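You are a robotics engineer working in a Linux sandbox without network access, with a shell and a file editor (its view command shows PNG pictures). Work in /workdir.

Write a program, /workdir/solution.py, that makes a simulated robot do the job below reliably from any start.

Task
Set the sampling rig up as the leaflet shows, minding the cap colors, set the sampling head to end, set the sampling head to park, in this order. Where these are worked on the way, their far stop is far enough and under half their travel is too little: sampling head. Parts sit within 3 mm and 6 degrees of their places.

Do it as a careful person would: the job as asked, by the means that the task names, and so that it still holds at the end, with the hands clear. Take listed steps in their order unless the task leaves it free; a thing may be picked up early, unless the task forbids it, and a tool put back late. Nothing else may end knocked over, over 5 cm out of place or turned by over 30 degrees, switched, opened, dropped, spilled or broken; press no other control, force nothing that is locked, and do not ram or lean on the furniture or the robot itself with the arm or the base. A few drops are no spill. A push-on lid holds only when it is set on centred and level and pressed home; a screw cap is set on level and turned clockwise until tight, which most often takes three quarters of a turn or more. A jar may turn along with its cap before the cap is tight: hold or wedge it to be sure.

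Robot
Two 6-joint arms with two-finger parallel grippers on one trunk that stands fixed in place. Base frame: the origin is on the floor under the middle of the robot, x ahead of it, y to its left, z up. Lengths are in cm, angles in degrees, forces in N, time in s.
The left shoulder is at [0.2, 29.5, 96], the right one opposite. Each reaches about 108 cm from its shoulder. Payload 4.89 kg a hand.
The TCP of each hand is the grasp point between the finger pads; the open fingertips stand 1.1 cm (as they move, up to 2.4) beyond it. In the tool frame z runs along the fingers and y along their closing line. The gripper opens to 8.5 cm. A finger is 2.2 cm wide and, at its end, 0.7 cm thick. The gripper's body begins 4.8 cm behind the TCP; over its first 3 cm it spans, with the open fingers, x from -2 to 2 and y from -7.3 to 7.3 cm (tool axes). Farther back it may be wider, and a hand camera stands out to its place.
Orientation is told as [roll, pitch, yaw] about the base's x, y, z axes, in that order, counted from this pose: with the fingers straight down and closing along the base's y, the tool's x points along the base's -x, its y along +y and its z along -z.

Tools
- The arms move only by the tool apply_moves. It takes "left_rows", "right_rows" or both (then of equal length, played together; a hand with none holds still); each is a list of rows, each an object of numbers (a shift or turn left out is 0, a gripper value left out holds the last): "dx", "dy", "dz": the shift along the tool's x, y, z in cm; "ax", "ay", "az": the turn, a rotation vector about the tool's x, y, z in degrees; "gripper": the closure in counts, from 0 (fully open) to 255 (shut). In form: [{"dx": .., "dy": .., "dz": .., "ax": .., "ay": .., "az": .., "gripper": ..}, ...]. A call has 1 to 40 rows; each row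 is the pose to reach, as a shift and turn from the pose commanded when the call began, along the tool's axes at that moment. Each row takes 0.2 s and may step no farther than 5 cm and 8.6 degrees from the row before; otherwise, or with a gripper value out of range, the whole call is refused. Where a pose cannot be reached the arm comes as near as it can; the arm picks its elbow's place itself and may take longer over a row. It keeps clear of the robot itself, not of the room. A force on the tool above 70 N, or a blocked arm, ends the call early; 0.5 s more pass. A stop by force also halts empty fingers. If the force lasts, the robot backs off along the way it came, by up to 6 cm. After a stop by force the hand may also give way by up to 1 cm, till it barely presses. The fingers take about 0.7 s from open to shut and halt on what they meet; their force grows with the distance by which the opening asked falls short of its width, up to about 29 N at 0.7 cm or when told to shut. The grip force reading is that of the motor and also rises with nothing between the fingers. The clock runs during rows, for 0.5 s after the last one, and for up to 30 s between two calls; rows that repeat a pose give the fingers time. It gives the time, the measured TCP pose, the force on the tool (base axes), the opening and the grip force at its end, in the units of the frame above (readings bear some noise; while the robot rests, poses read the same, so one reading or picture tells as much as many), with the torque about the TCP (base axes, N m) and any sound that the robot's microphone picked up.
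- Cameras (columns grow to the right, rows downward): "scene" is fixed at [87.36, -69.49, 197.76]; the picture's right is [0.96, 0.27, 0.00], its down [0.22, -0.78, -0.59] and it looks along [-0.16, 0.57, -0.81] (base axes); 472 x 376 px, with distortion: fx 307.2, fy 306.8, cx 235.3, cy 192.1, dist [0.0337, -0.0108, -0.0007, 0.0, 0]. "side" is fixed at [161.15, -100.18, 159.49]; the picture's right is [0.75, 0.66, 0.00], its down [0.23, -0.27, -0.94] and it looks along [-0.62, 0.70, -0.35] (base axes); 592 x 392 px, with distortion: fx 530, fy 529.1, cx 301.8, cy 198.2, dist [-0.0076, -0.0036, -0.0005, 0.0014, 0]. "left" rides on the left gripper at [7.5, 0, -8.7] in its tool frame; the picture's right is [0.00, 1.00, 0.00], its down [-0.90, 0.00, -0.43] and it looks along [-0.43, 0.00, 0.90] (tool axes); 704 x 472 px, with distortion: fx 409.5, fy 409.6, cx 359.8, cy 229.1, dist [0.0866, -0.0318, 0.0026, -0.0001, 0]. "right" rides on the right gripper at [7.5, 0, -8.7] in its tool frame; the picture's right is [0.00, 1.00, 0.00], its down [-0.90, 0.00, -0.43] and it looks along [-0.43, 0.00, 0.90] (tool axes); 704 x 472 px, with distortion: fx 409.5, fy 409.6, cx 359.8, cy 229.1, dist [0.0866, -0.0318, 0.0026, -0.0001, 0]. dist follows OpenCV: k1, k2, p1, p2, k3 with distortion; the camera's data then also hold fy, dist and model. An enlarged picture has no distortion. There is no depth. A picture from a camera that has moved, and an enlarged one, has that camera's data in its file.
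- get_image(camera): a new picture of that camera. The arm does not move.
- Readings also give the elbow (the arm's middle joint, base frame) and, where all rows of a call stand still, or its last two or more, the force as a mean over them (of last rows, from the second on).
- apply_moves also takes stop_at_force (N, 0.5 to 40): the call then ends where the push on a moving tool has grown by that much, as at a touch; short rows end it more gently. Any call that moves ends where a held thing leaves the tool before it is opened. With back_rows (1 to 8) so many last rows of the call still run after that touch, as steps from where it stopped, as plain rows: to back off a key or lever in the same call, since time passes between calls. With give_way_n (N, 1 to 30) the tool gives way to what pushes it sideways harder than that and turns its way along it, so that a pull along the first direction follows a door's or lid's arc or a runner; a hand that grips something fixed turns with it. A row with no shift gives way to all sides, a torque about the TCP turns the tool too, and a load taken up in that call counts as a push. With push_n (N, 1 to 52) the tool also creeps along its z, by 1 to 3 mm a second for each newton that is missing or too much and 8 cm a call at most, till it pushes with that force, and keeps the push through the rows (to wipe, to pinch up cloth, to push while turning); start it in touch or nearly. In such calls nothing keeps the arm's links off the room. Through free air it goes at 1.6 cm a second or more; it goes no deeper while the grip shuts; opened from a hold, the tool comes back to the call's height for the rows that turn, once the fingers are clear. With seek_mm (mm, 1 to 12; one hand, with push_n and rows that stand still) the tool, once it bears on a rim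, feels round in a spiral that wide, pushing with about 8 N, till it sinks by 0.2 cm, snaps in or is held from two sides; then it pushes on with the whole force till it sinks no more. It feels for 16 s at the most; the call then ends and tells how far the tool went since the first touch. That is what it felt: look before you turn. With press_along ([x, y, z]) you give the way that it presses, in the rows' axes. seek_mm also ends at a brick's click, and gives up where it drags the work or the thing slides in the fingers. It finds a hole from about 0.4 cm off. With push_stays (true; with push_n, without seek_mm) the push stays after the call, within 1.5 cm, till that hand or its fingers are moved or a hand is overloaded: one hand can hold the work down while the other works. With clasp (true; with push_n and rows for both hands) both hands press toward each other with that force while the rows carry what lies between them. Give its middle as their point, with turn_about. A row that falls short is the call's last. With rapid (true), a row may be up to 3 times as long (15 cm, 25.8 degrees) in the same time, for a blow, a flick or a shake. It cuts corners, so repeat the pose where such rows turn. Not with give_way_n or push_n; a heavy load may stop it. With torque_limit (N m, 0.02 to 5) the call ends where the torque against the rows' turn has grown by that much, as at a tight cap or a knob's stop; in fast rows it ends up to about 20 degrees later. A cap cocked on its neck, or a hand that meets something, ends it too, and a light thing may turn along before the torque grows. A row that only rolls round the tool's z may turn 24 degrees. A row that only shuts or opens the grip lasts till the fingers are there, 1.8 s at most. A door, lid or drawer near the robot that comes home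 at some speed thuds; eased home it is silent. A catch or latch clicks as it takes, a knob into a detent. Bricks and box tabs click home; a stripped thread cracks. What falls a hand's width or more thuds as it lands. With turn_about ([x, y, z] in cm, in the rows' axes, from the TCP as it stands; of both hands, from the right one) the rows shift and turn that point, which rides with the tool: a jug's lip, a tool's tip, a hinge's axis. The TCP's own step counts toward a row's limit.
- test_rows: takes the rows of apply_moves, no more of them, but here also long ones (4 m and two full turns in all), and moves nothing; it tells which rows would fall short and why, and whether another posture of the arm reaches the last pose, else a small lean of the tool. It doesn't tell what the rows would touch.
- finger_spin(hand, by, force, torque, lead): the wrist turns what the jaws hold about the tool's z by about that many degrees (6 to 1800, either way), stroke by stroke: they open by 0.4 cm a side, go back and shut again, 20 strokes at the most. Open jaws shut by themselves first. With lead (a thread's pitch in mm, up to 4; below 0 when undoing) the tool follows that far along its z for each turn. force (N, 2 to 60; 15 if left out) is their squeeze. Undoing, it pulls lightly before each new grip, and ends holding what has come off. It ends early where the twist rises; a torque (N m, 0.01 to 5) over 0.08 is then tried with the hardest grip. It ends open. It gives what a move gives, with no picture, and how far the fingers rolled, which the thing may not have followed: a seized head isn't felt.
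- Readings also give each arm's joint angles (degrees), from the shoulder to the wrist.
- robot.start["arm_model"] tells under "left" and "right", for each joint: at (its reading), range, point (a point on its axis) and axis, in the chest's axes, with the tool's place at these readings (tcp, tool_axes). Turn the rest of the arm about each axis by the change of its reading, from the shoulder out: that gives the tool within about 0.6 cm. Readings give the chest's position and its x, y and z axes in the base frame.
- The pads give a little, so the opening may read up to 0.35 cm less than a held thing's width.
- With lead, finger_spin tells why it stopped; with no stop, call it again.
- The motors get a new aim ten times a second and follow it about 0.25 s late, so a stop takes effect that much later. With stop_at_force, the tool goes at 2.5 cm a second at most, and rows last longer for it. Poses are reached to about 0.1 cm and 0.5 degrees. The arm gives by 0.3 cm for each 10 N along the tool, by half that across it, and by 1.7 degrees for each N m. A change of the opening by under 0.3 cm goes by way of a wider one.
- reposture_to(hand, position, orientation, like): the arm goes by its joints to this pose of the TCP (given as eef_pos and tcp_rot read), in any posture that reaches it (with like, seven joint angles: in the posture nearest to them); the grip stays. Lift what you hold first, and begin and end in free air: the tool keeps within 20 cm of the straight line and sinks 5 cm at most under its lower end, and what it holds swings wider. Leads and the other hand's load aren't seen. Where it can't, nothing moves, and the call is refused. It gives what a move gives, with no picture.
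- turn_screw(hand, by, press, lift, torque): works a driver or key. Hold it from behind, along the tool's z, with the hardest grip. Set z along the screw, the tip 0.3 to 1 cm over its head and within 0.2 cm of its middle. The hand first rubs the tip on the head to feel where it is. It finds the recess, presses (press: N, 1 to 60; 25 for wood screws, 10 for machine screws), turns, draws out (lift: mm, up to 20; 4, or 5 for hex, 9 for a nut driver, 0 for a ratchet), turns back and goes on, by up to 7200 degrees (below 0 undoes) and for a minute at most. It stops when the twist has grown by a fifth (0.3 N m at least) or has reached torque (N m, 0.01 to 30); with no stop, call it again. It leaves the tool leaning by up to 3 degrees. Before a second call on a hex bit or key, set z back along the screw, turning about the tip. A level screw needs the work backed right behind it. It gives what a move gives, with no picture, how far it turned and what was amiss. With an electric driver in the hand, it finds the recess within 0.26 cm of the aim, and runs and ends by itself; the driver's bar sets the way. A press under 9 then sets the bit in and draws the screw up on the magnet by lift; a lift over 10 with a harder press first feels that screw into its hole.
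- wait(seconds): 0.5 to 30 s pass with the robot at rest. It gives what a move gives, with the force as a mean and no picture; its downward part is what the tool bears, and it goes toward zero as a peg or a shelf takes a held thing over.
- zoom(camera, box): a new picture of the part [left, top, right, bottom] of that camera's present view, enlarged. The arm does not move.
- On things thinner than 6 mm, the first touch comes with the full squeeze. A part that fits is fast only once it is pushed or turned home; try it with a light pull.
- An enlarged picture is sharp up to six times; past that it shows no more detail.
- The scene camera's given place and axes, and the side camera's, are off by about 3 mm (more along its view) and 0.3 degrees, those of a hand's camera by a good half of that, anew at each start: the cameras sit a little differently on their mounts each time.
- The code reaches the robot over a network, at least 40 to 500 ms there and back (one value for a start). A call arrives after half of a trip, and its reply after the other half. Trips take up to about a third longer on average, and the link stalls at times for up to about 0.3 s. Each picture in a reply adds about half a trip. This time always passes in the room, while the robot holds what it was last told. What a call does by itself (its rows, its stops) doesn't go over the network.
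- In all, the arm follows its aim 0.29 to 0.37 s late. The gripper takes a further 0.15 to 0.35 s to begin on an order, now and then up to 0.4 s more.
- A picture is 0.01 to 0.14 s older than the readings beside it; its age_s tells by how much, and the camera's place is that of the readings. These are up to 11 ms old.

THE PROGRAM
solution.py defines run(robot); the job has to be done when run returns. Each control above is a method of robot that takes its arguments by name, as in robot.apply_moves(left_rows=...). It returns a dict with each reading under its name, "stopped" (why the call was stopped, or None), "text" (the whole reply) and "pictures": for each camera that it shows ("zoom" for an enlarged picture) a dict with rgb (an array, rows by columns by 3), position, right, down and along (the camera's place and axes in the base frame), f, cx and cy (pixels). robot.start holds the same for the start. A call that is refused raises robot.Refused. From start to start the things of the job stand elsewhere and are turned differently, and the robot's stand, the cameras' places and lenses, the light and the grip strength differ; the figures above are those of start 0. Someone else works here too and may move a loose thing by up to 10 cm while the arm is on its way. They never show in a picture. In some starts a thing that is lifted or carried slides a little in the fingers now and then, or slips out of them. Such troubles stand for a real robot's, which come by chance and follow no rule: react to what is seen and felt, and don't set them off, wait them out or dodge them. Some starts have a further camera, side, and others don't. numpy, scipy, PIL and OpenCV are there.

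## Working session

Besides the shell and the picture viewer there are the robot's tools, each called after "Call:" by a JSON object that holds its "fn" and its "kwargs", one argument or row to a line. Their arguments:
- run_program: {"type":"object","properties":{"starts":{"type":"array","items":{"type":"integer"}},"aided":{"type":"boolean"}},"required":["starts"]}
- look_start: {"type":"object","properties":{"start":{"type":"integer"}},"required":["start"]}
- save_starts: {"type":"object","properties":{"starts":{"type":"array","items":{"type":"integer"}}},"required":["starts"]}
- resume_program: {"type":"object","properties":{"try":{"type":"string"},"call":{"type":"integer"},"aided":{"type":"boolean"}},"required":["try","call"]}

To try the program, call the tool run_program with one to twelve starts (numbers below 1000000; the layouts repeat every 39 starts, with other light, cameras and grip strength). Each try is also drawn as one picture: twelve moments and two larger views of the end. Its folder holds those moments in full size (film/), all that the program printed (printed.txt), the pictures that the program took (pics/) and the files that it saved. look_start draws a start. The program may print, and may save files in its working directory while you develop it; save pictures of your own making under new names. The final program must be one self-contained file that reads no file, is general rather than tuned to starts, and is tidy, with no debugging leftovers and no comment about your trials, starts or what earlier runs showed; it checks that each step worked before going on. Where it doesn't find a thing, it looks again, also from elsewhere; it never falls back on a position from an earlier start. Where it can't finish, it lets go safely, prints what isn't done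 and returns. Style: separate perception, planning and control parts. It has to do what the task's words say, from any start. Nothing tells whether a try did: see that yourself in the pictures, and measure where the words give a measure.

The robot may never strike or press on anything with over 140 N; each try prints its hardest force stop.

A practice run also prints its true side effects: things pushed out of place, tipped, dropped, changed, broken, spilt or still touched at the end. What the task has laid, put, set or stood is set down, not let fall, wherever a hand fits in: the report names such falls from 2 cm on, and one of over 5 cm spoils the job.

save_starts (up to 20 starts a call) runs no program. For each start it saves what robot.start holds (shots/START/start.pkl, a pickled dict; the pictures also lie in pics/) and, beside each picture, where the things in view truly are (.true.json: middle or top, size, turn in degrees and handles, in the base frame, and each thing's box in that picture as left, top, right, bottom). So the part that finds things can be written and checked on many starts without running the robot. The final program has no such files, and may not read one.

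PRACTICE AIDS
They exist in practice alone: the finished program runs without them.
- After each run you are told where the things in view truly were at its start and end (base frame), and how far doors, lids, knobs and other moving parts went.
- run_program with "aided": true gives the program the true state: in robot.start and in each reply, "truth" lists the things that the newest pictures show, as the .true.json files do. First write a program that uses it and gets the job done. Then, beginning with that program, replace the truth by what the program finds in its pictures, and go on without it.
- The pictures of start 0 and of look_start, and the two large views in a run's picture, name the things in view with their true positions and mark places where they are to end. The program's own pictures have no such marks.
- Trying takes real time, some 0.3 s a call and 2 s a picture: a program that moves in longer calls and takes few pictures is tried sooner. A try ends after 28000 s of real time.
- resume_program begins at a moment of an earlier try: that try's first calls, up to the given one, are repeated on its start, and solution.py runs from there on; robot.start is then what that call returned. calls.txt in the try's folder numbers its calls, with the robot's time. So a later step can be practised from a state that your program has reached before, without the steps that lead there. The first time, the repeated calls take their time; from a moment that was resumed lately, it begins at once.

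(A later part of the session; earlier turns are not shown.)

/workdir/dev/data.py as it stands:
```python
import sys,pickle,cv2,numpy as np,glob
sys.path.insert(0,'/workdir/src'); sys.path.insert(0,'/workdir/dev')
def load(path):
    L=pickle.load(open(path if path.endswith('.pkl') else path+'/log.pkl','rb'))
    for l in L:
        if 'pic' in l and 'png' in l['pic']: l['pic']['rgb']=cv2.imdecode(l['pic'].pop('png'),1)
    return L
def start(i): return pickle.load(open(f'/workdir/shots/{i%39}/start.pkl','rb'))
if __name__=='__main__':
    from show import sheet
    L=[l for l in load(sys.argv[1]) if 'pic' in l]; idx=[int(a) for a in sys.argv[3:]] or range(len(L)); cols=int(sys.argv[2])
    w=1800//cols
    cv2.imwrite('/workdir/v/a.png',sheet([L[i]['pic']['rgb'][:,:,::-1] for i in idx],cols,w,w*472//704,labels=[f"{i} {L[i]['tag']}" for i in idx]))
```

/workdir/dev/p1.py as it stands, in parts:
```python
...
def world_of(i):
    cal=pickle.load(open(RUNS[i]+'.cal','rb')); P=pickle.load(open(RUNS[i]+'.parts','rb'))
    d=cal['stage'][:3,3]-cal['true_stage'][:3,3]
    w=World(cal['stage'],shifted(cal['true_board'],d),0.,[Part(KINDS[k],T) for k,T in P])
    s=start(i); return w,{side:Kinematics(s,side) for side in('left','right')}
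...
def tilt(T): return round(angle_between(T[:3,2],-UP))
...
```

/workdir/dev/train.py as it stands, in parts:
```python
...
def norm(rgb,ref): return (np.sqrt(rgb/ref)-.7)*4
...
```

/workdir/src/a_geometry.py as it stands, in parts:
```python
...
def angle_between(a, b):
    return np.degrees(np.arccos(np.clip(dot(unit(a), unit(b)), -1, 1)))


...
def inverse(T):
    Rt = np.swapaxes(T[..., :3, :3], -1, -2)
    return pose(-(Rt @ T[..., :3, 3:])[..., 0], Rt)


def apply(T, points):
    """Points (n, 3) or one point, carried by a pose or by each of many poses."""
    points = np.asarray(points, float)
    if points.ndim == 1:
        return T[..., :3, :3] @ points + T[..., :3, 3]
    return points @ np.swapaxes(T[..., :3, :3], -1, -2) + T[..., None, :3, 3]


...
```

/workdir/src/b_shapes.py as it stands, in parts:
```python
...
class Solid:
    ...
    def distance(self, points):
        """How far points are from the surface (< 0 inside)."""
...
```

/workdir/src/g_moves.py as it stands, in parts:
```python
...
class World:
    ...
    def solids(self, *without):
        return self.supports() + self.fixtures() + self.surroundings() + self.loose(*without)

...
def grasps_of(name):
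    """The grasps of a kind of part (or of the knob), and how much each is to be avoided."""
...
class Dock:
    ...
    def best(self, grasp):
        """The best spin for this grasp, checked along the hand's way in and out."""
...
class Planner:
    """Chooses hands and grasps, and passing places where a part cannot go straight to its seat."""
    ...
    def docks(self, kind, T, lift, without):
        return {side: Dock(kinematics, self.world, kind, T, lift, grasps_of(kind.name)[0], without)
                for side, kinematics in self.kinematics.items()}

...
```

```bash
cd /workdir; cat src/h_arm.py src/i_scout.py
```

```text
from g_moves import *  # build: drop

# =====================================================================================
# Control: the arms
# =====================================================================================

TIGHT = 1.0


class Trouble(Exception):
    """A step that did not work out."""


class NoWay(Trouble):
    """A motion that could not be planned; nothing has moved."""


class Arm:
    """Moves one hand along given poses and keeps track of where it is."""

    def __init__(self, robot, side):
        self.robot, self.side = robot, side
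        self.kinematics = Kinematics(robot.start, side)
        self.mount_error = np.zeros(6)
        self.lens = View(robot.start["pictures"][side], side)
        self.note(robot.start)
        self.aim, self.trust = self.T, 1.0

    def note(self, reply):
        side = self.side
        tilt = Rotation.from_euler("xyz", reply[f"{side}_tcp_rot"], degrees=True).as_matrix()
        self.T = pose(reply[f"{side}_eef_pos"], tilt @ TOOL_DOWN)
        self.gap = reply[f"{side}_finger_gap"]
        self.grip_force = reply[f"{side}_grasp_force"]
        self.force = np.array(reply.get(f"{side}_mean force", reply[f"{side}_wrist_force"]), float)
        self.joints = np.array(reply[f"{side}_joint angles"], float)[self.kinematics.joints]
        self.stopped, self.text = reply["stopped"], reply["text"]

    def command(self, poses, gap=None, **options):
        """One call of apply_moves through the poses. Tells whether it ran to its end."""
        local = inverse(self.aim) @ np.asarray(poses)
        rows = [dict(zip(("dx", "dy", "dz", "ax", "ay", "az"), map(float, [*T[:3, 3], *turn_of(T[:3, :3])])))
                for T in local]
        if gap is not None:
            rows[0]["gripper"] = int(np.clip(round(255 * (1 - gap / FULL_GAP)), 0, 255))
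        self.note(self.robot.apply_moves(**{f"{self.side}_rows": rows}, **options))
        error = inverse(poses[-1]) @ self.T
        step = np.concatenate([error[:3, 3], turn_of(error[:3, :3])])
        astray = np.linalg.norm(step[:3]) > 0.6 or np.linalg.norm(step[3:]) > 2.0
        led = self.stopped or astray or {"push_n", "give_way_n"} & set(options)
        self.trust = 1.0 if led else max(self.trust / (1 + self.trust), 0.1)
        self.aim = nudged(poses[-1], self.trust * step)
        return not (self.stopped or astray)

    def follow(self, path, pace=1.0, gap=None):
        """Runs along a path at a pace (one, or one for each of its steps), easing in and out, and lets the arm settle."""
        path = np.concatenate([self.aim[None], path[1:]])
        turns = Rotation.from_matrix(path[:, :3, :3])
        effort = np.maximum(np.linalg.norm(np.diff(path[:, :3, 3], axis=0), axis=1) / 4.0,
                            np.degrees((turns[1:] * turns[:-1].inv()).magnitude()) / 7.5)
        run = np.concatenate([[0], np.cumsum(effort / pace + 1e-9)])
        ramp = np.array([0.25, 0.6])
        strides = np.concatenate([ramp, np.ones(max(int(np.ceil(run[-1] - 2 * ramp.sum())), 0)), ramp[::-1]])
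        at = np.minimum(np.cumsum(strides) / strides.sum() * run[-1], run[-1])
        poses = pose(np.column_stack([np.interp(at, run, path[:, k, 3]) for k in range(3)]),
                     Slerp(run, turns)(at).as_matrix())
        poses = np.concatenate([poses, poses[-1:]])
        while len(poses):
            swung = np.linalg.norm(turn_of(self.aim[:3, :3].T @ poses[:, :3, :3]), axis=1) > 160
            count = min(40, int(np.argmax(swung)) if swung.any() else len(poses))
            if not self.command(poses[:count], gap):
                raise Trouble(f"the {self.side} arm was held up on its way ({self.stopped or 'it fell short'})")
            poses, gap = poses[count:], None

    def feel(self, goals, force, speed):
        """Goes straight from pose to pose (speed in cm/s) till something is touched. Tells whether something was."""
        legs = [line(a, b, 0.2 * speed, speed)[1:] for a, b in zip([self.aim, *goals], goals)]
        poses = np.concatenate(legs + [goals[-1:]])
        return not all(self.command(poses[k:k + 40], stop_at_force=force) for k in range(0, len(poses), 40))

    def trim(self, T):
        """Goes to a pose nearby, as exactly as the readings tell."""
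        self.follow(line(self.aim, T), 0.3)

    def set_gap(self, gap):
        self.command([self.aim] * 2, gap)

    def picture(self, target=None, width=None):
        """A picture from this hand; with a target, enlarged so that it spans that width (cm) there."""
        if target is None:
            picture = self.robot.get_image(camera=self.side)["pictures"][self.side]
        else:
            self.lens.T = self.T @ CAMERA_MOUNT
            half = self.lens.size / 2 * np.clip(width * self.lens.scale_at(target) / self.lens.size[0], 1 / 6, 0.95)
            middle = np.clip(self.lens.project(target), half, self.lens.size - half)
            edges = [int(round(v)) for v in (*(middle - half), *(middle + half))]
            picture = self.robot.zoom(camera=self.side, box=edges)["pictures"]["zoom"]
        view = View(picture, self.side, self.gap)
        view.T = nudged(view.reported, self.mount_error)
        return view


class Workcell:
    """Both arms, of which one works while the other waits aside. load: the part in hand and its pose in tool axes."""

    def __init__(self, robot):
        self.arms = {side: Arm(robot, side) for side in OTHER}
        self.usable = list(self.arms)
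        self.world = self.arm = self.load = None

    @property
    def planner(self):
        return Planner({side: self.arms[side].kinematics for side in self.usable}, self.world)

    def space(self, arm, gap=None):
        if self.world is None:
            return Space(arm.kinematics, ROBOT_SOLIDS)
        if self.load is None or arm is not self.arm:
            return Space(arm.kinematics, self.world.solids(), (arm.gap, gap) if gap else (arm.gap,))
        part, held = self.load
        return Space(arm.kinematics, self.world.solids(part), (arm.gap,), carry_balls(held, load_balls(part.kind)))

    def go(self, T, gap=None):
        """Takes the working hand to a pose, setting its opening on the way."""
        space = self.space(self.arm, gap)
        for margin in (2.5, 1.5, 0.6):
            path = space.route(self.arm.aim, T, BENCH_HEIGHT + PLATE_HEIGHT, margin)
            if path is not None:
                return self.travel(path, space.hand_room(path, 6.0), gap)
        raise NoWay(f"the {self.arm.side} arm found no free way")

    def travel(self, path, room, gap):
        """Runs along a path, the slower the less room there is; where it is tight, by touch."""
        room = np.minimum(room[1:], room[:-1])
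        pace = np.clip(ndimage.minimum_filter1d(room, 5) / 5, 0.3, 1.0 if self.load is None else 0.75)
        for tight, steps in itertools.groupby(range(len(room)), lambda k: room[k] < TIGHT):
            steps = np.array(list(steps))
            if not tight:
                self.arm.follow(path[steps[0]:steps[-1] + 2], pace[steps], gap)
                gap = None
            elif self.arm.feel(path[steps + 1], 10.0, 2.5):
                raise Trouble(f"the {self.arm.side} arm touched something on its way")
        if gap is not None:
            self.arm.set_gap(gap)

    def park(self):
        if self.arm is not None:
            outward = 55 if self.arm.side == "left" else -55
            self.go(pose(self.arm.kinematics.base * [1, 1, 0] + 38 * heading(outward) + 134 * UP, turn(outward * UP) @ TOOL_DOWN))
            self.arm = None

    def use(self, side):
        if self.arm is not self.arms[side]:
            self.park()
            self.arm = self.arms[side]
        return self.arm

    def make_ready(self):
        """Draws each hand out from under its shoulder and parks it."""
        for side in self.arms:
            arm = self.use(side)
            out = (arm.T[:3, 3] - arm.kinematics.base) * [1, 1, 0]
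            if np.linalg.norm(out) < 33:
                arm.follow(line(arm.aim, shifted(arm.aim, 33 * unit(out) - out)))
        self.park()

    def go_to_any(self, options):
        """Goes to the first of these (side, tool pose) that there is a way to. Tells whether there was one."""
        for side, T in options:
            self.use(side)
            try:
                self.go(T)
                return True
            except NoWay:
                continue
        return False
from h_arm import *  # build: drop

# =====================================================================================
# Control: taking the pictures that keep the world up to date
# =====================================================================================

SEARCH_ORDER = ["block", "syringe", "rinse vial", "rinse vial", "orange cup", "cream cup"] + [f"{c} vial" for c in CAP_COLOURS]
SEARCH_AREA = box("area", (-15, 24), (-24, 60), (0, 14))
SURVEYS = ([(1, -13, 36, 5), (1, -13, 36, 32), (1, 2, 36, 28), (1, 2, 36, 5), (-7, 24, 36, 5), (-7, 24, 36, 30)],
           [(x, y, 27, tilt) for x, y in ((-6, -15), (8, -15), (8, 4), (-6, 4), (-6, 22), (-6, 40)) for tilt in (12, 38)],
           [(x, y, 32, tilt) for x, y in ((4, 50), (4, 34), (4, 18), (16, 4), (16, -14), (0, -6)) for tilt in (20, 45)])


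class Scout:
    """Finds the rig and the parts, and looks again wherever something has changed."""

    def __init__(self, cell):
        self.cell = cell
        self.lost_at = []

    @property
    def world(self):
        return self.cell.world

    def face(self, points, distance, tilt, earlier=(), sides=None, without=()):
        """Brings a hand's camera to face the points. Tells whether that could be done."""
        cell, options = self.cell, []
        for side in sides or cell.usable:
            arm = cell.arms[side]
            found = viewpoints(cell.space(arm), arm.aim, np.atleast_2d(points), self.world.occluders(*without), distance, tilt, earlier)
            options += [(cost + 1.5 * (arm is not cell.arm), side, T) for cost, T in found]
        return cell.go_to_any(option[1:] for option in sorted(options, key=lambda option: option[0]))

    def find_rig(self):
        """Finds the stage and the board from above, from further places if need be."""
        views = []
        for looks in ({"left": (5, 45), "right": (5, -30)}, {"right": (-12, 20, -50), "left": (-15, 25, 60)}):
            for side, azimuths in looks.items():
                eye = np.array([38.0 + len(views) // 4 * 6, 18.0 if side == "left" else -22.0, 142.0])
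                for azimuth in azimuths:
                    target = 72 * heading(azimuth) + BENCH_HEIGHT * UP
                    sight = target - eye
                    T = tool_poses_facing(target, [np.linalg.norm(sight)], [angle_between(sight, -UP)], [azimuth_of(sight)])[0]
                    if self.cell.go_to_any([(side, T)]):
                        views.append(self.cell.arm.picture())
            stage = find_stage(views)
            board = None if stage is None else find_board(views, stage)
            if board is not None:
                self.cell.world = World(stage, board)
                return views
        raise Trouble("the stage and the parts board were not found")

    def calibrate(self, overview):
        """Fits the stage and the mounts of both hand cameras to close views of the stage."""
        cell, world, views = self.cell, self.world, []
        world.parts = [Part(UNSURVEYED, world.board)]
        for side in sorted(cell.arms, key=lambda side: cell.arms[side] is not cell.arm):
            own = []
            for y, distance, tilt in ((-6, 38, 10), (-8, 25, 8), (-3, 27, 45), (-9, 27, 45), (2, 24, 25)):
                if self.face(apply(world.stage, lattice([-6, 2], [y - 6, y + 6], [0.5])[:, :3]), distance, tilt, own, [side], world.parts):
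                    own.append(cell.arm.picture())
            views += own
            if len(own) < 3:
                cell.usable.remove(side)
        fit = fit_stage(views + overview, world.stage, (0.6, 0.3, 0.15, 0.1), {side: np.zeros(6) for side in cell.arms})
        if fit.features < 15 or not cell.usable:
            raise Trouble("the stage could not be made out closely")
        for side, error in fit.mounts.items():
            cell.arms[side].mount_error = error
        world.stage = fit.T
        world.board = fit_board(views + overview, shifted(world.board, (fit.T[2, 3] - PLATE_HEIGHT - world.board[2, 3]) * UP), (0.4, 0.2))

    def read_leaflet(self, panel):
        """The colours in a panel of the leaflet, from the PARK side on."""
        cell, leaflet = self.cell, self.world.leaflet
        target, options = apply(leaflet, panel.middle), []
        tools = tool_poses_facing(target, [30, 36, 44, 52], [60, 50, 40], azimuth_of(leaflet[:3, 0]) + np.arange(-45, 46, 15))
        for side in cell.usable:
            space = cell.space(cell.arms[side])
            for T in tools[(space.arm_room(tools) > 0.5) & (space.hand_room(tools, 4.0) > 3)]:
                sight = (T @ CAMERA_MOUNT)[:3, 3] - target
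                options.append((np.linalg.norm(sight) + 0.5 * angle_between(sight, leaflet[:3, 2]), side, T))
        options = [option[1:] for option in sorted(options, key=lambda option: option[0])]
        for first in range(0, min(len(options), 24), 6):
            if cell.go_to_any(options[first:first + 6]):
                colours = read_panel(cell.arm.picture(target, 22), leaflet, panel)
                if colours:
                    return colours
        raise Trouble("the leaflet could not be read")

    def find_head(self):
        """Measures where the head is on its rail."""
        world, views = self.world, []
        for distance, tilt in ((24, 15), (24, 40), (40, 10), (40, 35), (50, 20)):
            if self.face(apply(world.head, KNOB.corners()[40::8] + 0.1 * UP), distance, tilt, views):
                views.append(self.cell.arm.picture())
            travel = fit_head(views, world.stage) if len(views) > 1 else None
            if travel is not None:
                self.note_travel(0.0 if abs(travel) < 0.15 else travel)
                return
        raise Trouble("the head's knob was not found")

    def note_travel(self, travel):
        shift = (self.world.travel - travel) * self.world.stage[:3, 1]
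        for part in self.world.riders() if travel != self.world.travel else ():
            part.T, part.views = shifted(part.T, shift), []
        self.world.travel = travel

    def picture(self, focus):
        """A labelled picture from where the working hand is. Parts that it shows to be gone are given up as lost."""
        view = label(self.cell.arm.picture(), focus)
        for part in list(self.world.parts):
            if part.kind is UNSURVEYED or self.cell.load and part is self.cell.load[0]:
                continue
            match, area = compare(part.kind, part.T, view, self.world.occluders(part))
            if area > 0.7 * part.kind.width**2 and view.scale_at(part.middle) > 9:
                if match < 0.2:
                    self.lose(part)
                else:
                    part.views = sorted([view, *part.views], key=lambda v: -v.scale_at(part.middle))[:5]
        return view

    def lose(self, part):
        if part in self.world.parts:
            self.world.parts.remove(part)
            self.lost_at.append(part.middle)

    def missing(self):
        names = list(SEARCH_ORDER)
        for part in self.world.parts:
            if part.kind is not UNSURVEYED:
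                names.remove(part.kind.name)
        return names

    def search(self, views, region):
        """Looks through some views for the missing parts."""
        world = self.world
        ballot, before = Ballot(views, region, world.surroundings()), len(world.parts)
        for name in self.missing():
            known = [part for part in world.parts if part.kind is not UNSURVEYED]
            part = find_part(KINDS[name], ballot, world.occluders(*set(world.parts) - set(known)), world.board[2, 3], known)
            if part:
                world.parts.append(part)
        found, world.parts = world.parts[before:], [part for part in world.parts if part.kind is not UNSURVEYED]
        for part in found:
            self.refit(part, part.views)

    def find_missing(self, needed):
        """Looks where parts were lost, and then all over the bench till it has every part of the needed kinds."""
        world = self.world
        while self.lost_at and self.missing():
            place, views = self.lost_at.pop(), []
            for tilt in (5, 32, 32):
                if self.face(place + circle(4, 0.5, count=6), 32, tilt, views):
                    views.append(self.picture(place))
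            height = max(place[2] + 8 - world.board[2, 3], 14)
            self.search(views, box("area", (-20, 20), (-20, 20), (0, height)).carried(pose([*place[:2], world.board[2, 3]])))
        self.lost_at, views = [], []
        for survey in SURVEYS:
            if not set(needed) & set(self.missing()):
                return
            for x, y, distance, tilt in survey:
                place = apply(world.board, [x, y, 2.0])
                unseen = [part for part in world.parts if part.kind is UNSURVEYED]
                if self.face(place + circle(7, 0, count=8), distance, tilt, views[-6:], without=unseen):
                    views.append(self.picture(place))
            self.search(views[-len(survey):], SEARCH_AREA.carried(world.board))

    def refit(self, part, views, level=None):
        """Fits a part to views anew, upright if it seems to stand on the level under it. Returns its worst match."""
        kind, occluders = part.kind, self.world.occluders(part)
        part.T = fit_part(kind, part.T, views, occluders, (0.4, 0.2))
        if level is None:
            level = self.world.board[2, 3] + 0.8 if kind.name == "syringe" else self.world.level_under(part.middle)
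        if angle_between(part.T[:3, 2], UP) < 6 and abs(part.middle[2] - level - kind.height / 2) < 0.17:
            part.T = fit_part(kind, part.T, views, occluders, (0.25, 0.2), standing_on(level))
        return min(agreement(kind, part.T, [view], occluders)[0] or 1.0 for view in views)

    def study(self, part):
        """Measures a part and its neighbours from close by. Tells whether it was there."""
        views = []
        body = part.kind.sections[0].carried(part.T)
        points = np.vstack([body.corners()[::4 if body.round else 1], [part.middle] * 4])
        for tilt in (12, 42):
            if self.face(points, 26 if part.kind.name == "block" else 21, tilt, views, without=[part]):
                views.append(self.picture(part.middle))
            if part not in self.world.parts:
                return False
        for other in self.world.parts:
            if other is not part and not other.seat and other.views and np.linalg.norm(other.middle - part.middle) < 12:
                self.refit(other, other.views)
        part.views = views if len(views) > 1 else part.views
        if self.refit(part, part.views) < 0.55:
            self.lose(part)
        return part in self.world.parts

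    def confirm(self, part):
        """One more look from where the hand is. Tells whether all is still as it was measured."""
        before, count = part.middle, len(self.world.parts)
        view = self.picture(part.middle)
        if len(self.world.parts) < count:
            return False
        if self.refit(part, [view] + [v for v in part.views if v is not view][:2]) < 0.55:
            self.lose(part)
        return part in self.world.parts and np.linalg.norm(part.middle - before) < 0.3

    def look_in_hand(self):
        """Measures how the part in hand is held."""
        (part, held), tool = self.cell.load, self.cell.arm.T
        expected = tool @ held
        view = self.picture(apply(expected, part.kind.middle))
        self.cell.load = part, inverse(tool) @ fit_held(part.kind, expected, tool, view)

    def inspect(self, parts):
        """Looks at seated parts from two sides; any that does not sit properly counts as loose again."""
        points = np.array([apply(part.T, part.kind.height * UP) for part in parts])
        views = []
        for tilt in (15, 42):
            if self.face(points, 22 + 0.5 * np.ptp(points, axis=0).max(), tilt, views, without=parts):
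                views.append(self.picture(points.mean(axis=0)))
        for part in parts:
            if part in self.world.parts and len(views) > 1:
                seat = self.world.seat(part.seat)
                part.views = views
                match = self.refit(part, views, seat.T[2, 3])
                if match < 0.4:
                    self.lose(part)
                elif not sits_in(part, seat):
                    part.seat = None
```

```bash
cd /workdir; cat src/j_handler.py src/k_job.py; head -c 600 src/z_weights.py; tail -c 300 src/z_weights.py; cat dev/p1.py dev/xlib.py
```

```text
from i_scout import *  # build: drop

# =====================================================================================
# Control: picking, seating and sliding
# =====================================================================================


class Handler:
    """Carries out planned moves, checking each stage by sight and touch."""

    def __init__(self, cell, scout):
        self.cell, self.scout = cell, scout

    @property
    def world(self):
        return self.cell.world

    def holds(self, width):
        return width - 0.7 < self.cell.arm.gap < width + 0.35

    def let_go(self, width, opening):
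        """Opens the fingers and draws them back."""
        arm = self.cell.arm
        arm.set_gap(max(opening, arm.gap + 0.6))
        self.cell.load = None
        arm.follow(line(arm.aim, backed_off(arm.aim)), 0.4)

    def close_in(self, T, width, opening):
        """Comes to a tool pose by touch and shuts the fingers on something of this width."""
        arm = self.cell.arm
        arm.trim(backed_off(T, 4.5))
        if arm.feel([T], 6.0, 2.0) and np.linalg.norm(arm.T[:3, 3] - T[:3, 3]) > 0.2:
            problem = "the hand met something on its way in"
        else:
            arm.set_gap(0.0)
            if self.holds(width):
                return
            problem = f"the fingers shut to {arm.gap:.1f} cm instead of {width:.1f} cm"
        self.world.misses.append(T)
        self.let_go(width, opening)
        raise Trouble(problem)

    def pick_up(self, move):
        cell, part = self.cell, move.part
        arm, grasp = cell.use(move.side), inverse(part.T) @ move.pick
        cell.go(backed_off(move.pick), move.opening)
        if not self.scout.confirm(part):
            raise Trouble("something has been moved")
        self.close_in(part.T @ grasp, part.kind.width, move.opening)
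        held = inverse(arm.T) @ part.T
        cell.load = part, centred(part.kind, held)
        part.seat, part.views = None, []
        arm.follow(line(arm.aim, shifted(arm.aim, lift_for(part) * UP)), 0.25)

    def hover(self, seat, place):
        """Brings the part in hand over its seat, allowing for how it is held. Returns the tool pose that seats it."""
        cell = self.cell
        for _ in range(4):
            part, held = cell.load
            place = cell.planner.placing(cell.arm.side, part, held, seat, place)
            if place is None:
                raise Trouble(f"the {part.kind.name} cannot be seated as it is held")
            cell.go(shifted(place, (seat.depth + OVER_RIM) * UP))
            self.scout.look_in_hand()
            ends = np.outer([0, part.kind.height], UP)
            if np.linalg.norm(apply(cell.load[1], ends) - apply(held, ends), axis=1).max() < 0.3:
                return seating(seat.T, place, cell.load[1], part.kind)
        raise Trouble(f"the {part.kind.name} does not keep still in the hand")

    def lower(self, seat, place):
        """Lowers the part in hand till it bears. Tells whether it is then all the way in."""
        arm = self.cell.arm
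        arm.trim(shifted(place, (seat.depth + 0.5) * UP))
        arm.feel([shifted(place, -0.5 * UP)], 3.0, 0.6 if seat.depth < 4 else 1.0)
        return arm.T[2, 3] - place[2, 3] < 0.3

    def put_down(self, seat, place):
        cell, arm, part = self.cell, self.cell.arm, self.cell.load[0]
        for _ in range(4):
            place = self.hover(seat, place)
            if self.lower(seat, place):
                break
            arm.follow(line(arm.aim, shifted(place, (seat.depth + OVER_RIM) * UP)), 0.25)
        else:
            raise Trouble(f"the {part.kind.name} does not go in")
        part.T, part.seat = place @ cell.load[1], seat.name
        self.let_go(part.kind.width, part.kind.width + PLAY + 0.1)
        self.scout.picture(part.middle)

    def recover(self):
        """After trouble: notes a part that has left the hand as lost, and sets down one that has not."""
        cell = self.cell
        if cell.load is None:
            return
        part, held = cell.load
        part.T = cell.arm.T @ held
        cell.arm.set_gap(0.0)
        if not self.holds(part.kind.width):
            cell.load = None
            part.T[2, 3] = self.world.level_under(part.middle)
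            self.scout.lose(part)
            cell.arm.set_gap(part.kind.width + 1.5)
            return
        for stop in cell.planner.passing_places(part, part.middle, 8):
            place = cell.planner.placing(cell.arm.side, part, held, stop, cell.arm.T)
            if place is not None:
                return self.put_down(stop, place)

    def carry_out(self, move):
        self.pick_up(move)
        self.put_down(move.seat, move.place)

    def slide_to(self, goal):
        """Slides the head by its knob till its stop at this end of the rail is felt."""
        cell, world = self.cell, self.world
        way = np.sign(goal - HEAD_TRAVEL / 2)
        for _ in range(6):
            plan = cell.planner.slide(goal + 0.6 * way)
            if plan is None:
                raise Trouble("the knob cannot be reached")
            side, grip, opening, reach = plan
            arm, start, along = cell.use(side), world.travel, -world.stage[:3, 1]
            cell.go(backed_off(grip), opening)
            self.close_in(grip, KNOB_KIND.width, opening)
            grip = arm.aim
            try:
                if way * (reach - start) > 2.5:
                    arm.follow(line(arm.aim, shifted(grip, (reach - start - 2 * way) * along)), 0.25)
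                stopped = arm.feel([shifted(grip, (reach - start) * along)], 5.0, 0.6)
            finally:
                self.scout.note_travel(float(np.clip(start + dot(arm.T[:3, 3] - grip[:3, 3], along), 0, HEAD_TRAVEL)))
                self.let_go(KNOB_KIND.width, opening)
            self.scout.find_head()
            if abs(world.travel - goal) < 0.4:
                return
        raise Trouble("the head does not reach its stop")
from j_handler import *  # build: drop

# =====================================================================================
# The job
# =====================================================================================

TRIES_FOR_A_SEAT = 8


class Job:
    """Sets the rig up step by step as the leaflet shows, and then runs the head to END and back to PARK."""

    def __init__(self, robot):
        self.cell = Workcell(robot)
        self.scout = Scout(self.cell)
        self.handler = Handler(self.cell, self.scout)
        self.steps, self.tries = [], {}
        self.undone = ["set the sampling rig up", "set the head to END", "set the head to PARK"]

    @property
    def world(self):
        return self.cell.world

    def prepare(self):
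        """Finds everything and turns the leaflet into steps, each of which names the kind of part for some seats."""
        self.cell.make_ready()
        self.scout.calibrate(self.scout.find_rig())
        self.scout.find_head()
        vials, cups = self.scout.read_leaflet(VIAL_PANEL), self.scout.read_leaflet(CUP_PANEL)
        self.steps = [{"block": "block"},
                      {f"well {k}": f"{colour} vial" for k, colour in enumerate(vials, 1)},
                      {f"{ring} ring": f"{colour} cup" for ring, colour in zip(CUP_SEATS, cups)},
                      {"pocket 1": "rinse vial", "pocket 2": "rinse vial"},
                      {"hole": "syringe"}]
        self.scout.find_missing(SEARCH_ORDER)

    def empty_seats(self, step):
        return {seat: kind for seat, kind in step.items() if not self.world.seated(seat)}

    def advance(self, seats):
        """One move toward filling one of these seats: lying parts first, while there is most room at their seats."""
        self.scout.find_missing(seats.values())
        options = [(self.tries.get(seat, 0) // 3, round(part.T[2, 2], 1), seat, part) for seat, kind in seats.items()
                   for part in self.world.parts if part.kind.name == kind and not part.seat]
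        if not options:
            raise Trouble(f"not found: {', '.join(seats.values())}")
        *_, name, part = min(options, key=lambda option: option[:3])
        self.tries[name] = self.tries.get(name, 0) + 1
        if not self.scout.study(part) or self.scout.lost_at:
            return
        planner, seat = self.cell.planner, self.world.seat(name)
        move = planner.first_move(part, seat)
        if move is None or move.cost > 18:
            clearing = planner.clearing_move(part, seat)
            move = min(filter(None, (move, clearing)), key=lambda m: m.cost, default=None)
        if move is None:
            raise Trouble(f"no way to take the {part.kind.name}")
        if move.part is part or self.scout.study(move.part):
            self.handler.carry_out(move)

    def fill(self, step):
        """Fills the seats of one step, and sees that the parts sit properly."""
        for _ in range(TRIES_FOR_A_SEAT * len(step)):
            seats = self.empty_seats(step)
            if not seats:
                self.scout.inspect([self.world.seated(seat) for seat in step])
                if not self.empty_seats(step):
                    return
                continue
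            try:
                self.advance(seats)
            except Trouble as trouble:
                print(f"Trying again: {trouble}.")
                self.handler.recover()
        raise Trouble(f"could not fill: {', '.join(self.empty_seats(step))}")

    def run(self):
        self.prepare()
        for step in self.steps:
            self.fill(step)
        self.undone.pop(0)
        for goal in (HEAD_TRAVEL, 0.0):
            self.handler.slide_to(goal)
            self.undone.pop(0)


def run(robot):
    job = Job(robot)
    try:
        job.run()
    except (Trouble, robot.Refused) as trouble:
        print(f"Stopped: {trouble}. Not done: {'; '.join(job.undone)}.")
    job.cell.park()
# =====================================================================================
# The weights of the network in classify
# =====================================================================================

WEIGHTS = """
{Wp48S^xk9=GL@E0stWa8~^|S5YJf5;ZW=3BwYY!hX}Z|;5*d;CqoCKqd-uv;AB9V`qj0wwW%7%x$ap}ji698sD{e7jvh)l)3dY;>%|iifo%B%e*Gr^P@md4
hLh#9lRJ&eg_hlI%#;EOn7KzJl3v(%0M<L#4?D|Df0ee1UuSV`mr?0udTkilGiui<zTp9)PGu}5t;JFbjVpXWtbAg7)kNRcjFdrby>KAJ#OX6Qnd{Hl2Ywo1
3y&Ki0I@1P>;2KJqk|POIZ(}hV@vjY3m%xH{oN_i&pT;Mg#uacVe}YxxYYw-MR8b7xk<2#8-MvtdCYKNrfK@KHZ=gLu|ir29*fN3hdCfi6RIl@n?1ckK7cFB
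1&>6V8fwQRMRF@pNHjYgwCbJ7lS-DWcaf?mTltzUe_ReFl@yDo1e
hI19%f1yksfT_?55BugI+?#e?U=)+R>{U4jvc<M8%4f>ji3OdnJ9zQSAjkO<3`@6y*F=QH)6tEEZsreIU2Uj`#~4*@>J<6Ag;uLmgUW7y8wHj`#h;sVF}TGG
Rbj^N<D+ADn16B?kk^(P=~_O@{-`x9vTp~z@&QI!IfJ$N7#KVFy4y|mW$#nB`c*W>YGVa4?&~}^r~oci0fFEEl|}Vf%#$}d00F?r1MHy%ewO2YvBYQl0ssI2
00dcD
"""
import sys,os,time; sys.path[:0]=['/workdir/src','/workdir/dev']
os.environ['OPENBLAS_NUM_THREADS']='1'
from data import *
from g_moves import *
np.set_printoptions(precision=1,suppress=True,linewidth=170)
RUNS={int(f.split('start')[1].split('.')[0])%39:f[:-6] for f in glob.glob('/workdir/data/*.parts')}
def world_of(i):
    cal=pickle.load(open(RUNS[i]+'.cal','rb')); P=pickle.load(open(RUNS[i]+'.parts','rb'))
    d=cal['stage'][:3,3]-cal['true_stage'][:3,3]
    w=World(cal['stage'],shifted(cal['true_board'],d),0.,[Part(KINDS[k],T) for k,T in P])
    s=start(i); return w,{side:Kinematics(s,side) for side in('left','right')}
STEPS=[[('block','block')],[(f'{c} vial',f'well {k+1}') for k,c in enumerate(('blue','red','white','green','yellow'))],[('cream cup','wash ring'),('orange cup','waste ring')],[('rinse vial','pocket 1'),('rinse vial','pocket 2')],[('syringe','hole')]]
def tilt(T): return round(angle_between(T[:3,2],-UP))
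if __name__=='__main__':
  for i in [int(a) for a in sys.argv[1:]] or range(39):
    w,K=world_of(i); pl=Planner(K,w); t0=time.time(); out=[]
    for step in STEPS:
        todo=list(step)
        for _ in range(14):
            if not todo: break
            opts=[(p,n) for k,n in todo for p in w.parts if p.kind.name==k and not p.seat]
            p,n=min(opts,key=lambda o:round(o[0].T[2,2],1))
            m=pl.first_move(p,w.seat(n))
            if m is None or m.cost>18:
                c=pl.clearing_move(p,w.seat(n))
                if c and (m is None or c.cost<m.cost): m=c
            if m is None: out.append(f'**FAIL {p.kind.name}**'); todo=[t for t in todo if t[1]!=n]; p.T=w.seat(n).T; p.seat=n; continue
            held=inverse(m.pick)@m.part.T; sp=Space(K[m.side],w.solids(m.part),(m.part.kind.width,),carry_balls(held,load_balls(m.part.kind)))
            r=sp.route(shifted(m.pick,lift_for(m.part)*UP),shifted(m.place,(m.seat.depth+OVER_RIM)*UP),92.)
            out.append(f"{m.part.kind.name[:3]}{'' if m.seat.name else '~'}{m.side[0].upper()}{tilt(m.pick)}/{tilt(m.place)}:{m.cost:.0f}"+('' if r is not None else '**NOROUTE**'))
            m.part.T=m.seat.T; m.part.seat=m.seat.name
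            if m.seat.name: todo=[t for t in todo if t[1]!=n]
    s=pl.slide(HEAD_TRAVEL+.5)
    print(i,' '.join(out),'| slide',s and (s[0][0],tilt(s[1]),round(s[3],1)),round(time.time()-t0),'s',flush=True)
import sys,os,glob,pickle; sys.path[:0]=['/workdir/src','/workdir/dev']
from k_job import *
import k_job
def layout_of(robot):
    me=np.r_[robot.start['left_eef_pos'],robot.start['right_eef_pos']]
    tr={t['name']:t['centre'] for t in robot.start['truth']}
    c=np.array(next(v for k,v in tr.items() if 'stage' in k))
    R={int(f.split('start')[1].split('.')[0])%39:f[:-6] for f in glob.glob('/workdir/data/*.parts')}
    def d(i):
        cal=pickle.load(open(R[i]+'.cal','rb')); P=pickle.load(open(R[i]+'.parts','rb'))
        A=np.array([t['centre'] for t in robot.start['truth']])
        return np.linalg.norm(cal['true_stage'][:2,3]-c[:2])+sum(min(np.linalg.norm(A-apply(T,KINDS[k].middle),axis=1).min(),2) for k,T in P)
    i=min(R,key=d)
    cal=pickle.load(open(R[i]+'.cal','rb')); P=pickle.load(open(R[i]+'.parts','rb'))
    e=cal['stage'][:3,3]-cal['true_stage'][:3,3]
    return i,World(shifted(cal['stage'],-e*[.6,.6,1]),cal['true_board'],0.,[Part(KINDS[k],shifted(T,-e*[.6,.6,1])) for k,T in P])
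STEPS=[('block','block')]+[(f'{c} vial',f'well {k+1}') for k,c in enumerate(('blue','red','white','green','yellow'))]+[('cream cup','wash ring'),('orange cup','waste ring'),('rinse vial','pocket 1'),('rinse vial','pocket 2'),('syringe','hole')]
```

View /workdir/start0/pics/000_scene.png

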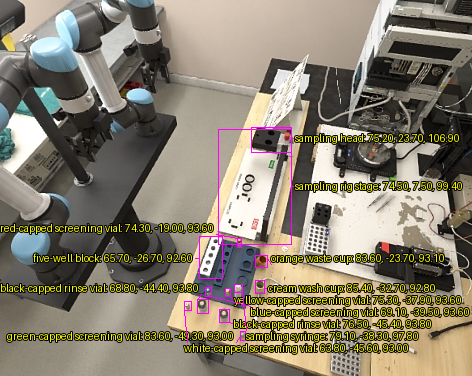

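```bash
cd /workdir; cat dev/p2.py; cat dev/lg.py; cat dev/x2.py; ls runs | head -80
```

```text
from p1 import *
from gt import crop,views_of
ims=[]
for i,name in ((2,'orange cup'),(8,'blue vial'),(22,'white vial'),(25,'white vial'),(33,'rinse vial'),(34,'orange cup'),(20,'white vial'),(4,'green vial')):
    w,K=world_of(i); p=min((p for p in w.parts if p.kind.name==name),key=lambda p:p.T[2,2])
    print(i,name,'board',apply(inverse(w.board),p.middle),'axis',w.board[:3,:3].T@p.T[:3,2],'base',p.middle,'axis',p.T[:3,2],[(o.kind.name,round(min(s.distance(p.middle) for s in o.solids()),1)) for o in w.parts if o is not p and np.linalg.norm(o.middle-p.middle)<9])
    V,cal=views_of('runs/'+os.path.basename(RUNS[i]),('survey','part')); V=[v for v in V if v.inside(v.project(p.middle),90)]; v=max(V,key=lambda v:v.scale_at(p.middle))
    ims.append(crop(v,p.middle,8,380,p.solids()))
cv2.imwrite('v/a.png',np.vstack([np.hstack(ims[:4]),np.hstack(ims[4:])]))
import sys,os,glob,pickle; sys.path[:0]=['/workdir/src','/workdir/dev']
os.environ['OPENBLAS_NUM_THREADS']='1'
from g_moves import *
np.set_printoptions(precision=2,suppress=True,linewidth=200)
def rd(run):
    d=glob.glob(f'/workdir/runs/{run}*')[0] if not os.path.isdir(str(run)) else run
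    return {e['n']:e for e in pickle.load(open(d+'/log.pkl','rb'))}
def view_of(e):
    p=dict(e['pic']); p['rgb']=cv2.imdecode(p['png'],1); v=View(p,e['side'],e['gap']); v.T=nudged(v.reported,e['mount']); return v
def world_at(e):
    s,b,t,P=e['world']; return World(s,b,t,[Part(KINDS[k],T,seat) for k,T,seat in P if k in KINDS])
PAL=np.array([(0,0,0),(255,0,0),(255,255,0),(0,255,0),(0,80,255),(255,255,255),(0,255,255),(90,0,140),(170,120,255),(255,230,170),(255,120,0),(255,0,255),(150,150,150),(0,120,120),(120,255,120),(255,150,150),(120,120,0),(255,255,120),(120,60,0)],np.uint8)
def draw(v,solids,img=None,col=(0,255,0)):
    img=v.rgb.copy() if img is None else img
    for s in solids:
        c=s.corners()
        if ((c-v.eye)@v.T[:3,2]).min()<1: continue
        h=cv2.convexHull(np.round(v.project(c)*8).astype(np.int32)); cv2.polylines(img,[h],True,col,1,cv2.LINE_AA,3)
    return img
def lab(v,focus):
    label(v,focus); return cv2.resize(PAL[v.labels.argmax(0)],tuple(v.size),interpolation=cv2.INTER_NEAREST)
def sheet(imgs,cols,name='v/a.png',scale=1.):
    h,w=imgs[0].shape[:2]; imgs=[cv2.resize(i,(int(w*scale),int(h*scale)),interpolation=cv2.INTER_AREA) for i in imgs]
    imgs+=[0*imgs[0]]*(-len(imgs)%cols)
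    cv2.imwrite('/workdir/'+name,np.vstack([np.hstack(imgs[k:k+cols]) for k in range(0,len(imgs),cols)])[...,::-1])
def tag(img,t):
    img=np.ascontiguousarray(img); cv2.putText(img,str(t),(5,24),0,0.8,(255,255,0),2); return img
if __name__=='__main__':
    L=rd(sys.argv[1]); mode=sys.argv[2]; ns=[]
    for a in sys.argv[3:]:
        ns+=list(range(int(a.split('-')[0]),int(a.split('-')[-1])+1))
    ns=[n for n in ns if n in L]
    if mode=='m':
        for n in ns:
            e=L[n]; s=e['side']
            if 'reply' in e:
                r=e['reply']; print(n,e['tag'],s[0],e['rows'],e['opts'],r['t'],r[s+'_eef_pos'],r[s+'_tcp_rot'],'F',r[s+'_wrist_force'],r[s+'_wrist_torque'],'g',r[s+'_finger_gap'],r[s+'_grasp_force'],(r['stopped'] or '')[:60],{k:v for k,v in r.items() if 'mean' in k} or '')
            else: print(n,'pic',e['tag'])
    elif mode=='t':
        for n in ns: print(n,L[n].get('reply',{}).get('text'))
    else:
        out=[]
        for n in ns:
            e=L[n]
            if 'pic' not in e: continue
            v=view_of(e); w=world_at(e)
            if e['load']:
                p=Part(KINDS[e['load'][0]],e['tool']@e['load'][1]); w.parts=[p]
            out.append(tag(draw(v,w.loose()) if 'o' in mode else v.rgb.copy(),n))
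            if 'l' in mode:
                d=v.T[:3,2]; focus=v.eye+d*(v.eye[2]-93)/max(-d[2],.3) if not e['load'] else p.middle
                out.append(lab(v,focus))
        sheet(out,2 if len(out)<=4 else 4 if 'l' in mode else 3,scale=1 if len(out)<=4 else .55 if 'l' in mode else .66)
import sys; sys.path[:0]=['/workdir/src','/workdir/dev']
from xlib import *
def experiment(self):
    cell,h,sc=self.cell,self.handler,self.scout; robot=cell.arms['left'].robot
    i,cell.world=layout_of(robot); w=cell.world; say=robot.say
    method={0:'feel',16:'seek',29:'seek',3:'push',38:'push',18:'feel'}[i]; say('layout',i,method)
    cell.make_ready()
    def pic(*a): cell.arm.picture(); return True
    sc.confirm=pic; sc.picture=pic
    def attempt(seat,place,off,method):
        arm=cell.arm; part,held=cell.load; P=shifted(place,off); down=[float(v) for v in -arm.aim[2,:3]]
        arm.trim(shifted(P,(seat.depth+.5)*UP)); f0=arm.force; t=''
        try:
            if method=='give':
                arm.command(list(line(arm.aim,shifted(P,-.4*UP),max(.15,seat.depth/30),1.)[1:]),give_way_n=1.5,stop_at_force=7.)
            else:
                arm.feel([shifted(P,-.6*UP)],14. if method=='feel' else 3.,.8 if seat.depth<4 else 1.5)
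                t=f'touch {arm.T[:3,3]-place[:3,3]}'
                if method=='seek' and arm.T[2,3]-place[2,3]>.2: arm.command([arm.aim]*2,push_n=8.,seek_mm=4.,press_along=down)
                if method=='push' and arm.T[2,3]-place[2,3]>.2: arm.command([arm.aim]*10,push_n=7.,give_way_n=1.5,press_along=down)
        except robot.Refused as e: t+=' REFUSED '+str(e)
        last=arm.text.split('\n')[-1]; last='' if last.startswith('chest') else 'stop' if 'changed by as much' in last else last[:200]
        arm.command([arm.aim]*4)
        say(part.kind.name,method,'off',off[:2],t,'end',arm.T[:3,3]-place[:3,3],turn_of(arm.T[:3,:3]@place[:3,:3].T).round(1),'F',arm.force-f0,'f0',f0[2],'g',arm.gap,last)
        return arm.T[2,3]-place[2,3]<.25
    for name,sn in STEPS:
        if sn in('well 2','well 3','well 4'): continue
        part=next(p for p in w.parts if p.kind.name==name and not p.seat); seat=w.seat(sn)
        m=cell.planner.first_move(part,seat); h.pick_up(m); place=h.hover(seat,m.place); arm=cell.arm
        offs=[(.12,0),(-.22,0),(0,.33),(0,-.17)] if sn in('block','well 1','wash ring','pocket 1','hole') else [(.2,.2)] 
        for o in offs:
            attempt(seat,place,np.r_[o,0.],method)
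            arm.follow(line(arm.aim,shifted(arm.aim,(place[2,3]+seat.depth+.8-arm.aim[2,3])*UP)),.2); sc.look_in_hand()
        for me in (method,'seek','seek'):
            if attempt(seat,place,np.zeros(3),me): break
            arm.follow(line(arm.aim,shifted(arm.aim,(place[2,3]+seat.depth+.8-arm.aim[2,3])*UP)),.2)
        part.T,part.seat=place@cell.load[1],sn
        h.let_go(part.kind.width,part.kind.width+.8); cell.arm.picture(); say('after',robot.true_of(part))
    sc.find_head=lambda: (cell.arm.picture(),say('travel',w.travel))
    h.slide_to(HEAD_TRAVEL); h.slide_to(0.)
Job.run=experiment
exec(open('/workdir/dev/spy.py').read())
003_start0
004_start0
005_start0
006_start17
006_start22
007_start43
007_start46
008_start40
008_start41
008_start43
008_start47
008_start53
008_start58
009_start56
009_start59
009_start60
009_start61
009_start63
009_start64
009_start65
009_start66
009_start67
009_start72
009_start73
009_start75
010_start39
010_start42
010_start44
010_start45
010_start48
010_start49
010_start50
010_start51
010_start52
010_start54
011_start55
011_start57
011_start62
011_start68
011_start69
011_start70
011_start71
011_start74
011_start76
011_start77
012_start0
013_start0
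014_start0
014_start16
014_start29
014_start3
015_start0
015_start16
015_start18
015_start29
015_start3
015_start38
```

```bash
cd /workdir; cat > dev/p3.py <<'E'
from p1 import *
for i,name in ((8,'blue vial'),(22,'white vial'),(25,'white vial')):
    w,K=world_of(i); p=min((p for p in w.parts if p.kind.name==name),key=lambda p:p.T[2,2])
    print(i,name,'board',apply(inverse(w.board),p.middle),'axis',w.board[:3,:3].T@p.T[:3,2],'base',p.middle,'axis',p.T[:3,2],[(o.kind.name,round(min(s.distance(p.middle) for s in o.solids()),1)) for o in w.parts if o is not p and np.linalg.norm(o.middle-p.middle)<9])
    pl=Planner(K,w); G,c=grasps_of(name)
    for side,d in pl.docks(p.kind,p.T,4.,(p,)).items():
        print(side,'finite',np.isfinite(d.cost).sum(), np.isfinite(d.cost).any(1).sum(),'of',len(G))
        for g in range(len(G)):
            at=d.best(g)
            if np.isfinite(d.cost[at]): print('   grasp tilt',round(angle_between(G[g][:3,2],-UP)),'pos',G[g][:3,3],'cost',round(d.cost[at],1),'tool tilt',tilt(d.tools[at]))
E
python3 dev/p3.py 2>&1 | head -120; python3 dev/p2.py
```

```text
8 blue vial board [12.4 -3.4  0.6] axis [ 1.  0. -0.] base [ 80.  -37.9  91.4] axis [ 1.  0. -0.] [('red vial', np.float64(3.5))]
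left finite 0 0 of 99
right finite 0 0 of 99
22 white vial board [12.9 11.1  0.7] axis [ 1.  0. -0.] base [65.3 -8.4 91.4] axis [ 1.  0. -0.] []
left finite 2 2 of 99
right finite 2 2 of 99
25 white vial board [12.7  1.2  0.7] axis [ 1.  0. -0.] base [ 80.1 -33.4  91.4] axis [ 1.  0. -0.] [('yellow vial', np.float64(5.5))]
left finite 0 0 of 99
right finite 0 0 of 99
2 orange cup board [  8.28 -13.19   1.56] axis [ 1.    0.08 -0.02] base [ 65.87 -47.68  92.29] axis [ 1.    0.08 -0.02] [('green vial', np.float64(4.5)), ('white vial', np.float64(7.8)), ('yellow vial', np.float64(7.4)), ('blue vial', np.float64(2.9)), ('syringe', np.float64(4.6))]
8 blue vial board [12.42 -3.44  0.63] axis [ 1.  0. -0.] base [ 79.95 -37.94  91.38] axis [ 1.  0. -0.] [('red vial', np.float64(3.5))]
22 white vial board [12.87 11.09  0.67] axis [ 1.    0.02 -0.  ] base [65.33 -8.42 91.39] axis [ 1.    0.02 -0.  ] []
25 white vial board [12.66  1.16  0.65] axis [ 1.  0. -0.] base [ 80.14 -33.36  91.41] axis [ 1.  0. -0.] [('yellow vial', np.float64(5.5))]
33 rinse vial board [14.35 11.14  1.33] axis [ 1.  0. -0.] base [81.91 -3.36 92.07] axis [ 1.  0. -0.] [('blue vial', np.float64(6.5))]
34 orange cup board [  8.34 -13.12   1.55] axis [-1.   -0.07 -0.02] base [ 70.75 -37.58  92.31] axis [-1.   -0.07 -0.02] [('red vial', np.float64(7.2)), ('blue vial', np.float64(3.9)), ('rinse vial', np.float64(6.3)), ('cream cup', np.float64(6.3)), ('syringe', np.float64(4.6))]
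20 white vial board [ 11.55 -10.47   1.38] axis [-0.93  0.35 -0.04] base [ 79.08 -34.97  92.1 ] axis [-0.93  0.35 -0.04] [('rinse vial', np.float64(5.8)), ('syringe', np.float64(5.1))]
4 green vial board [  1.51 -14.09   0.69] axis [ 0.09 -1.    0.  ] base [79.69 25.08 91.4 ] axis [ 0.77 -0.64  0.  ] [('yellow vial', np.float64(5.5)), ('red vial', np.float64(7.5)), ('orange cup', np.float64(3.8))]
```

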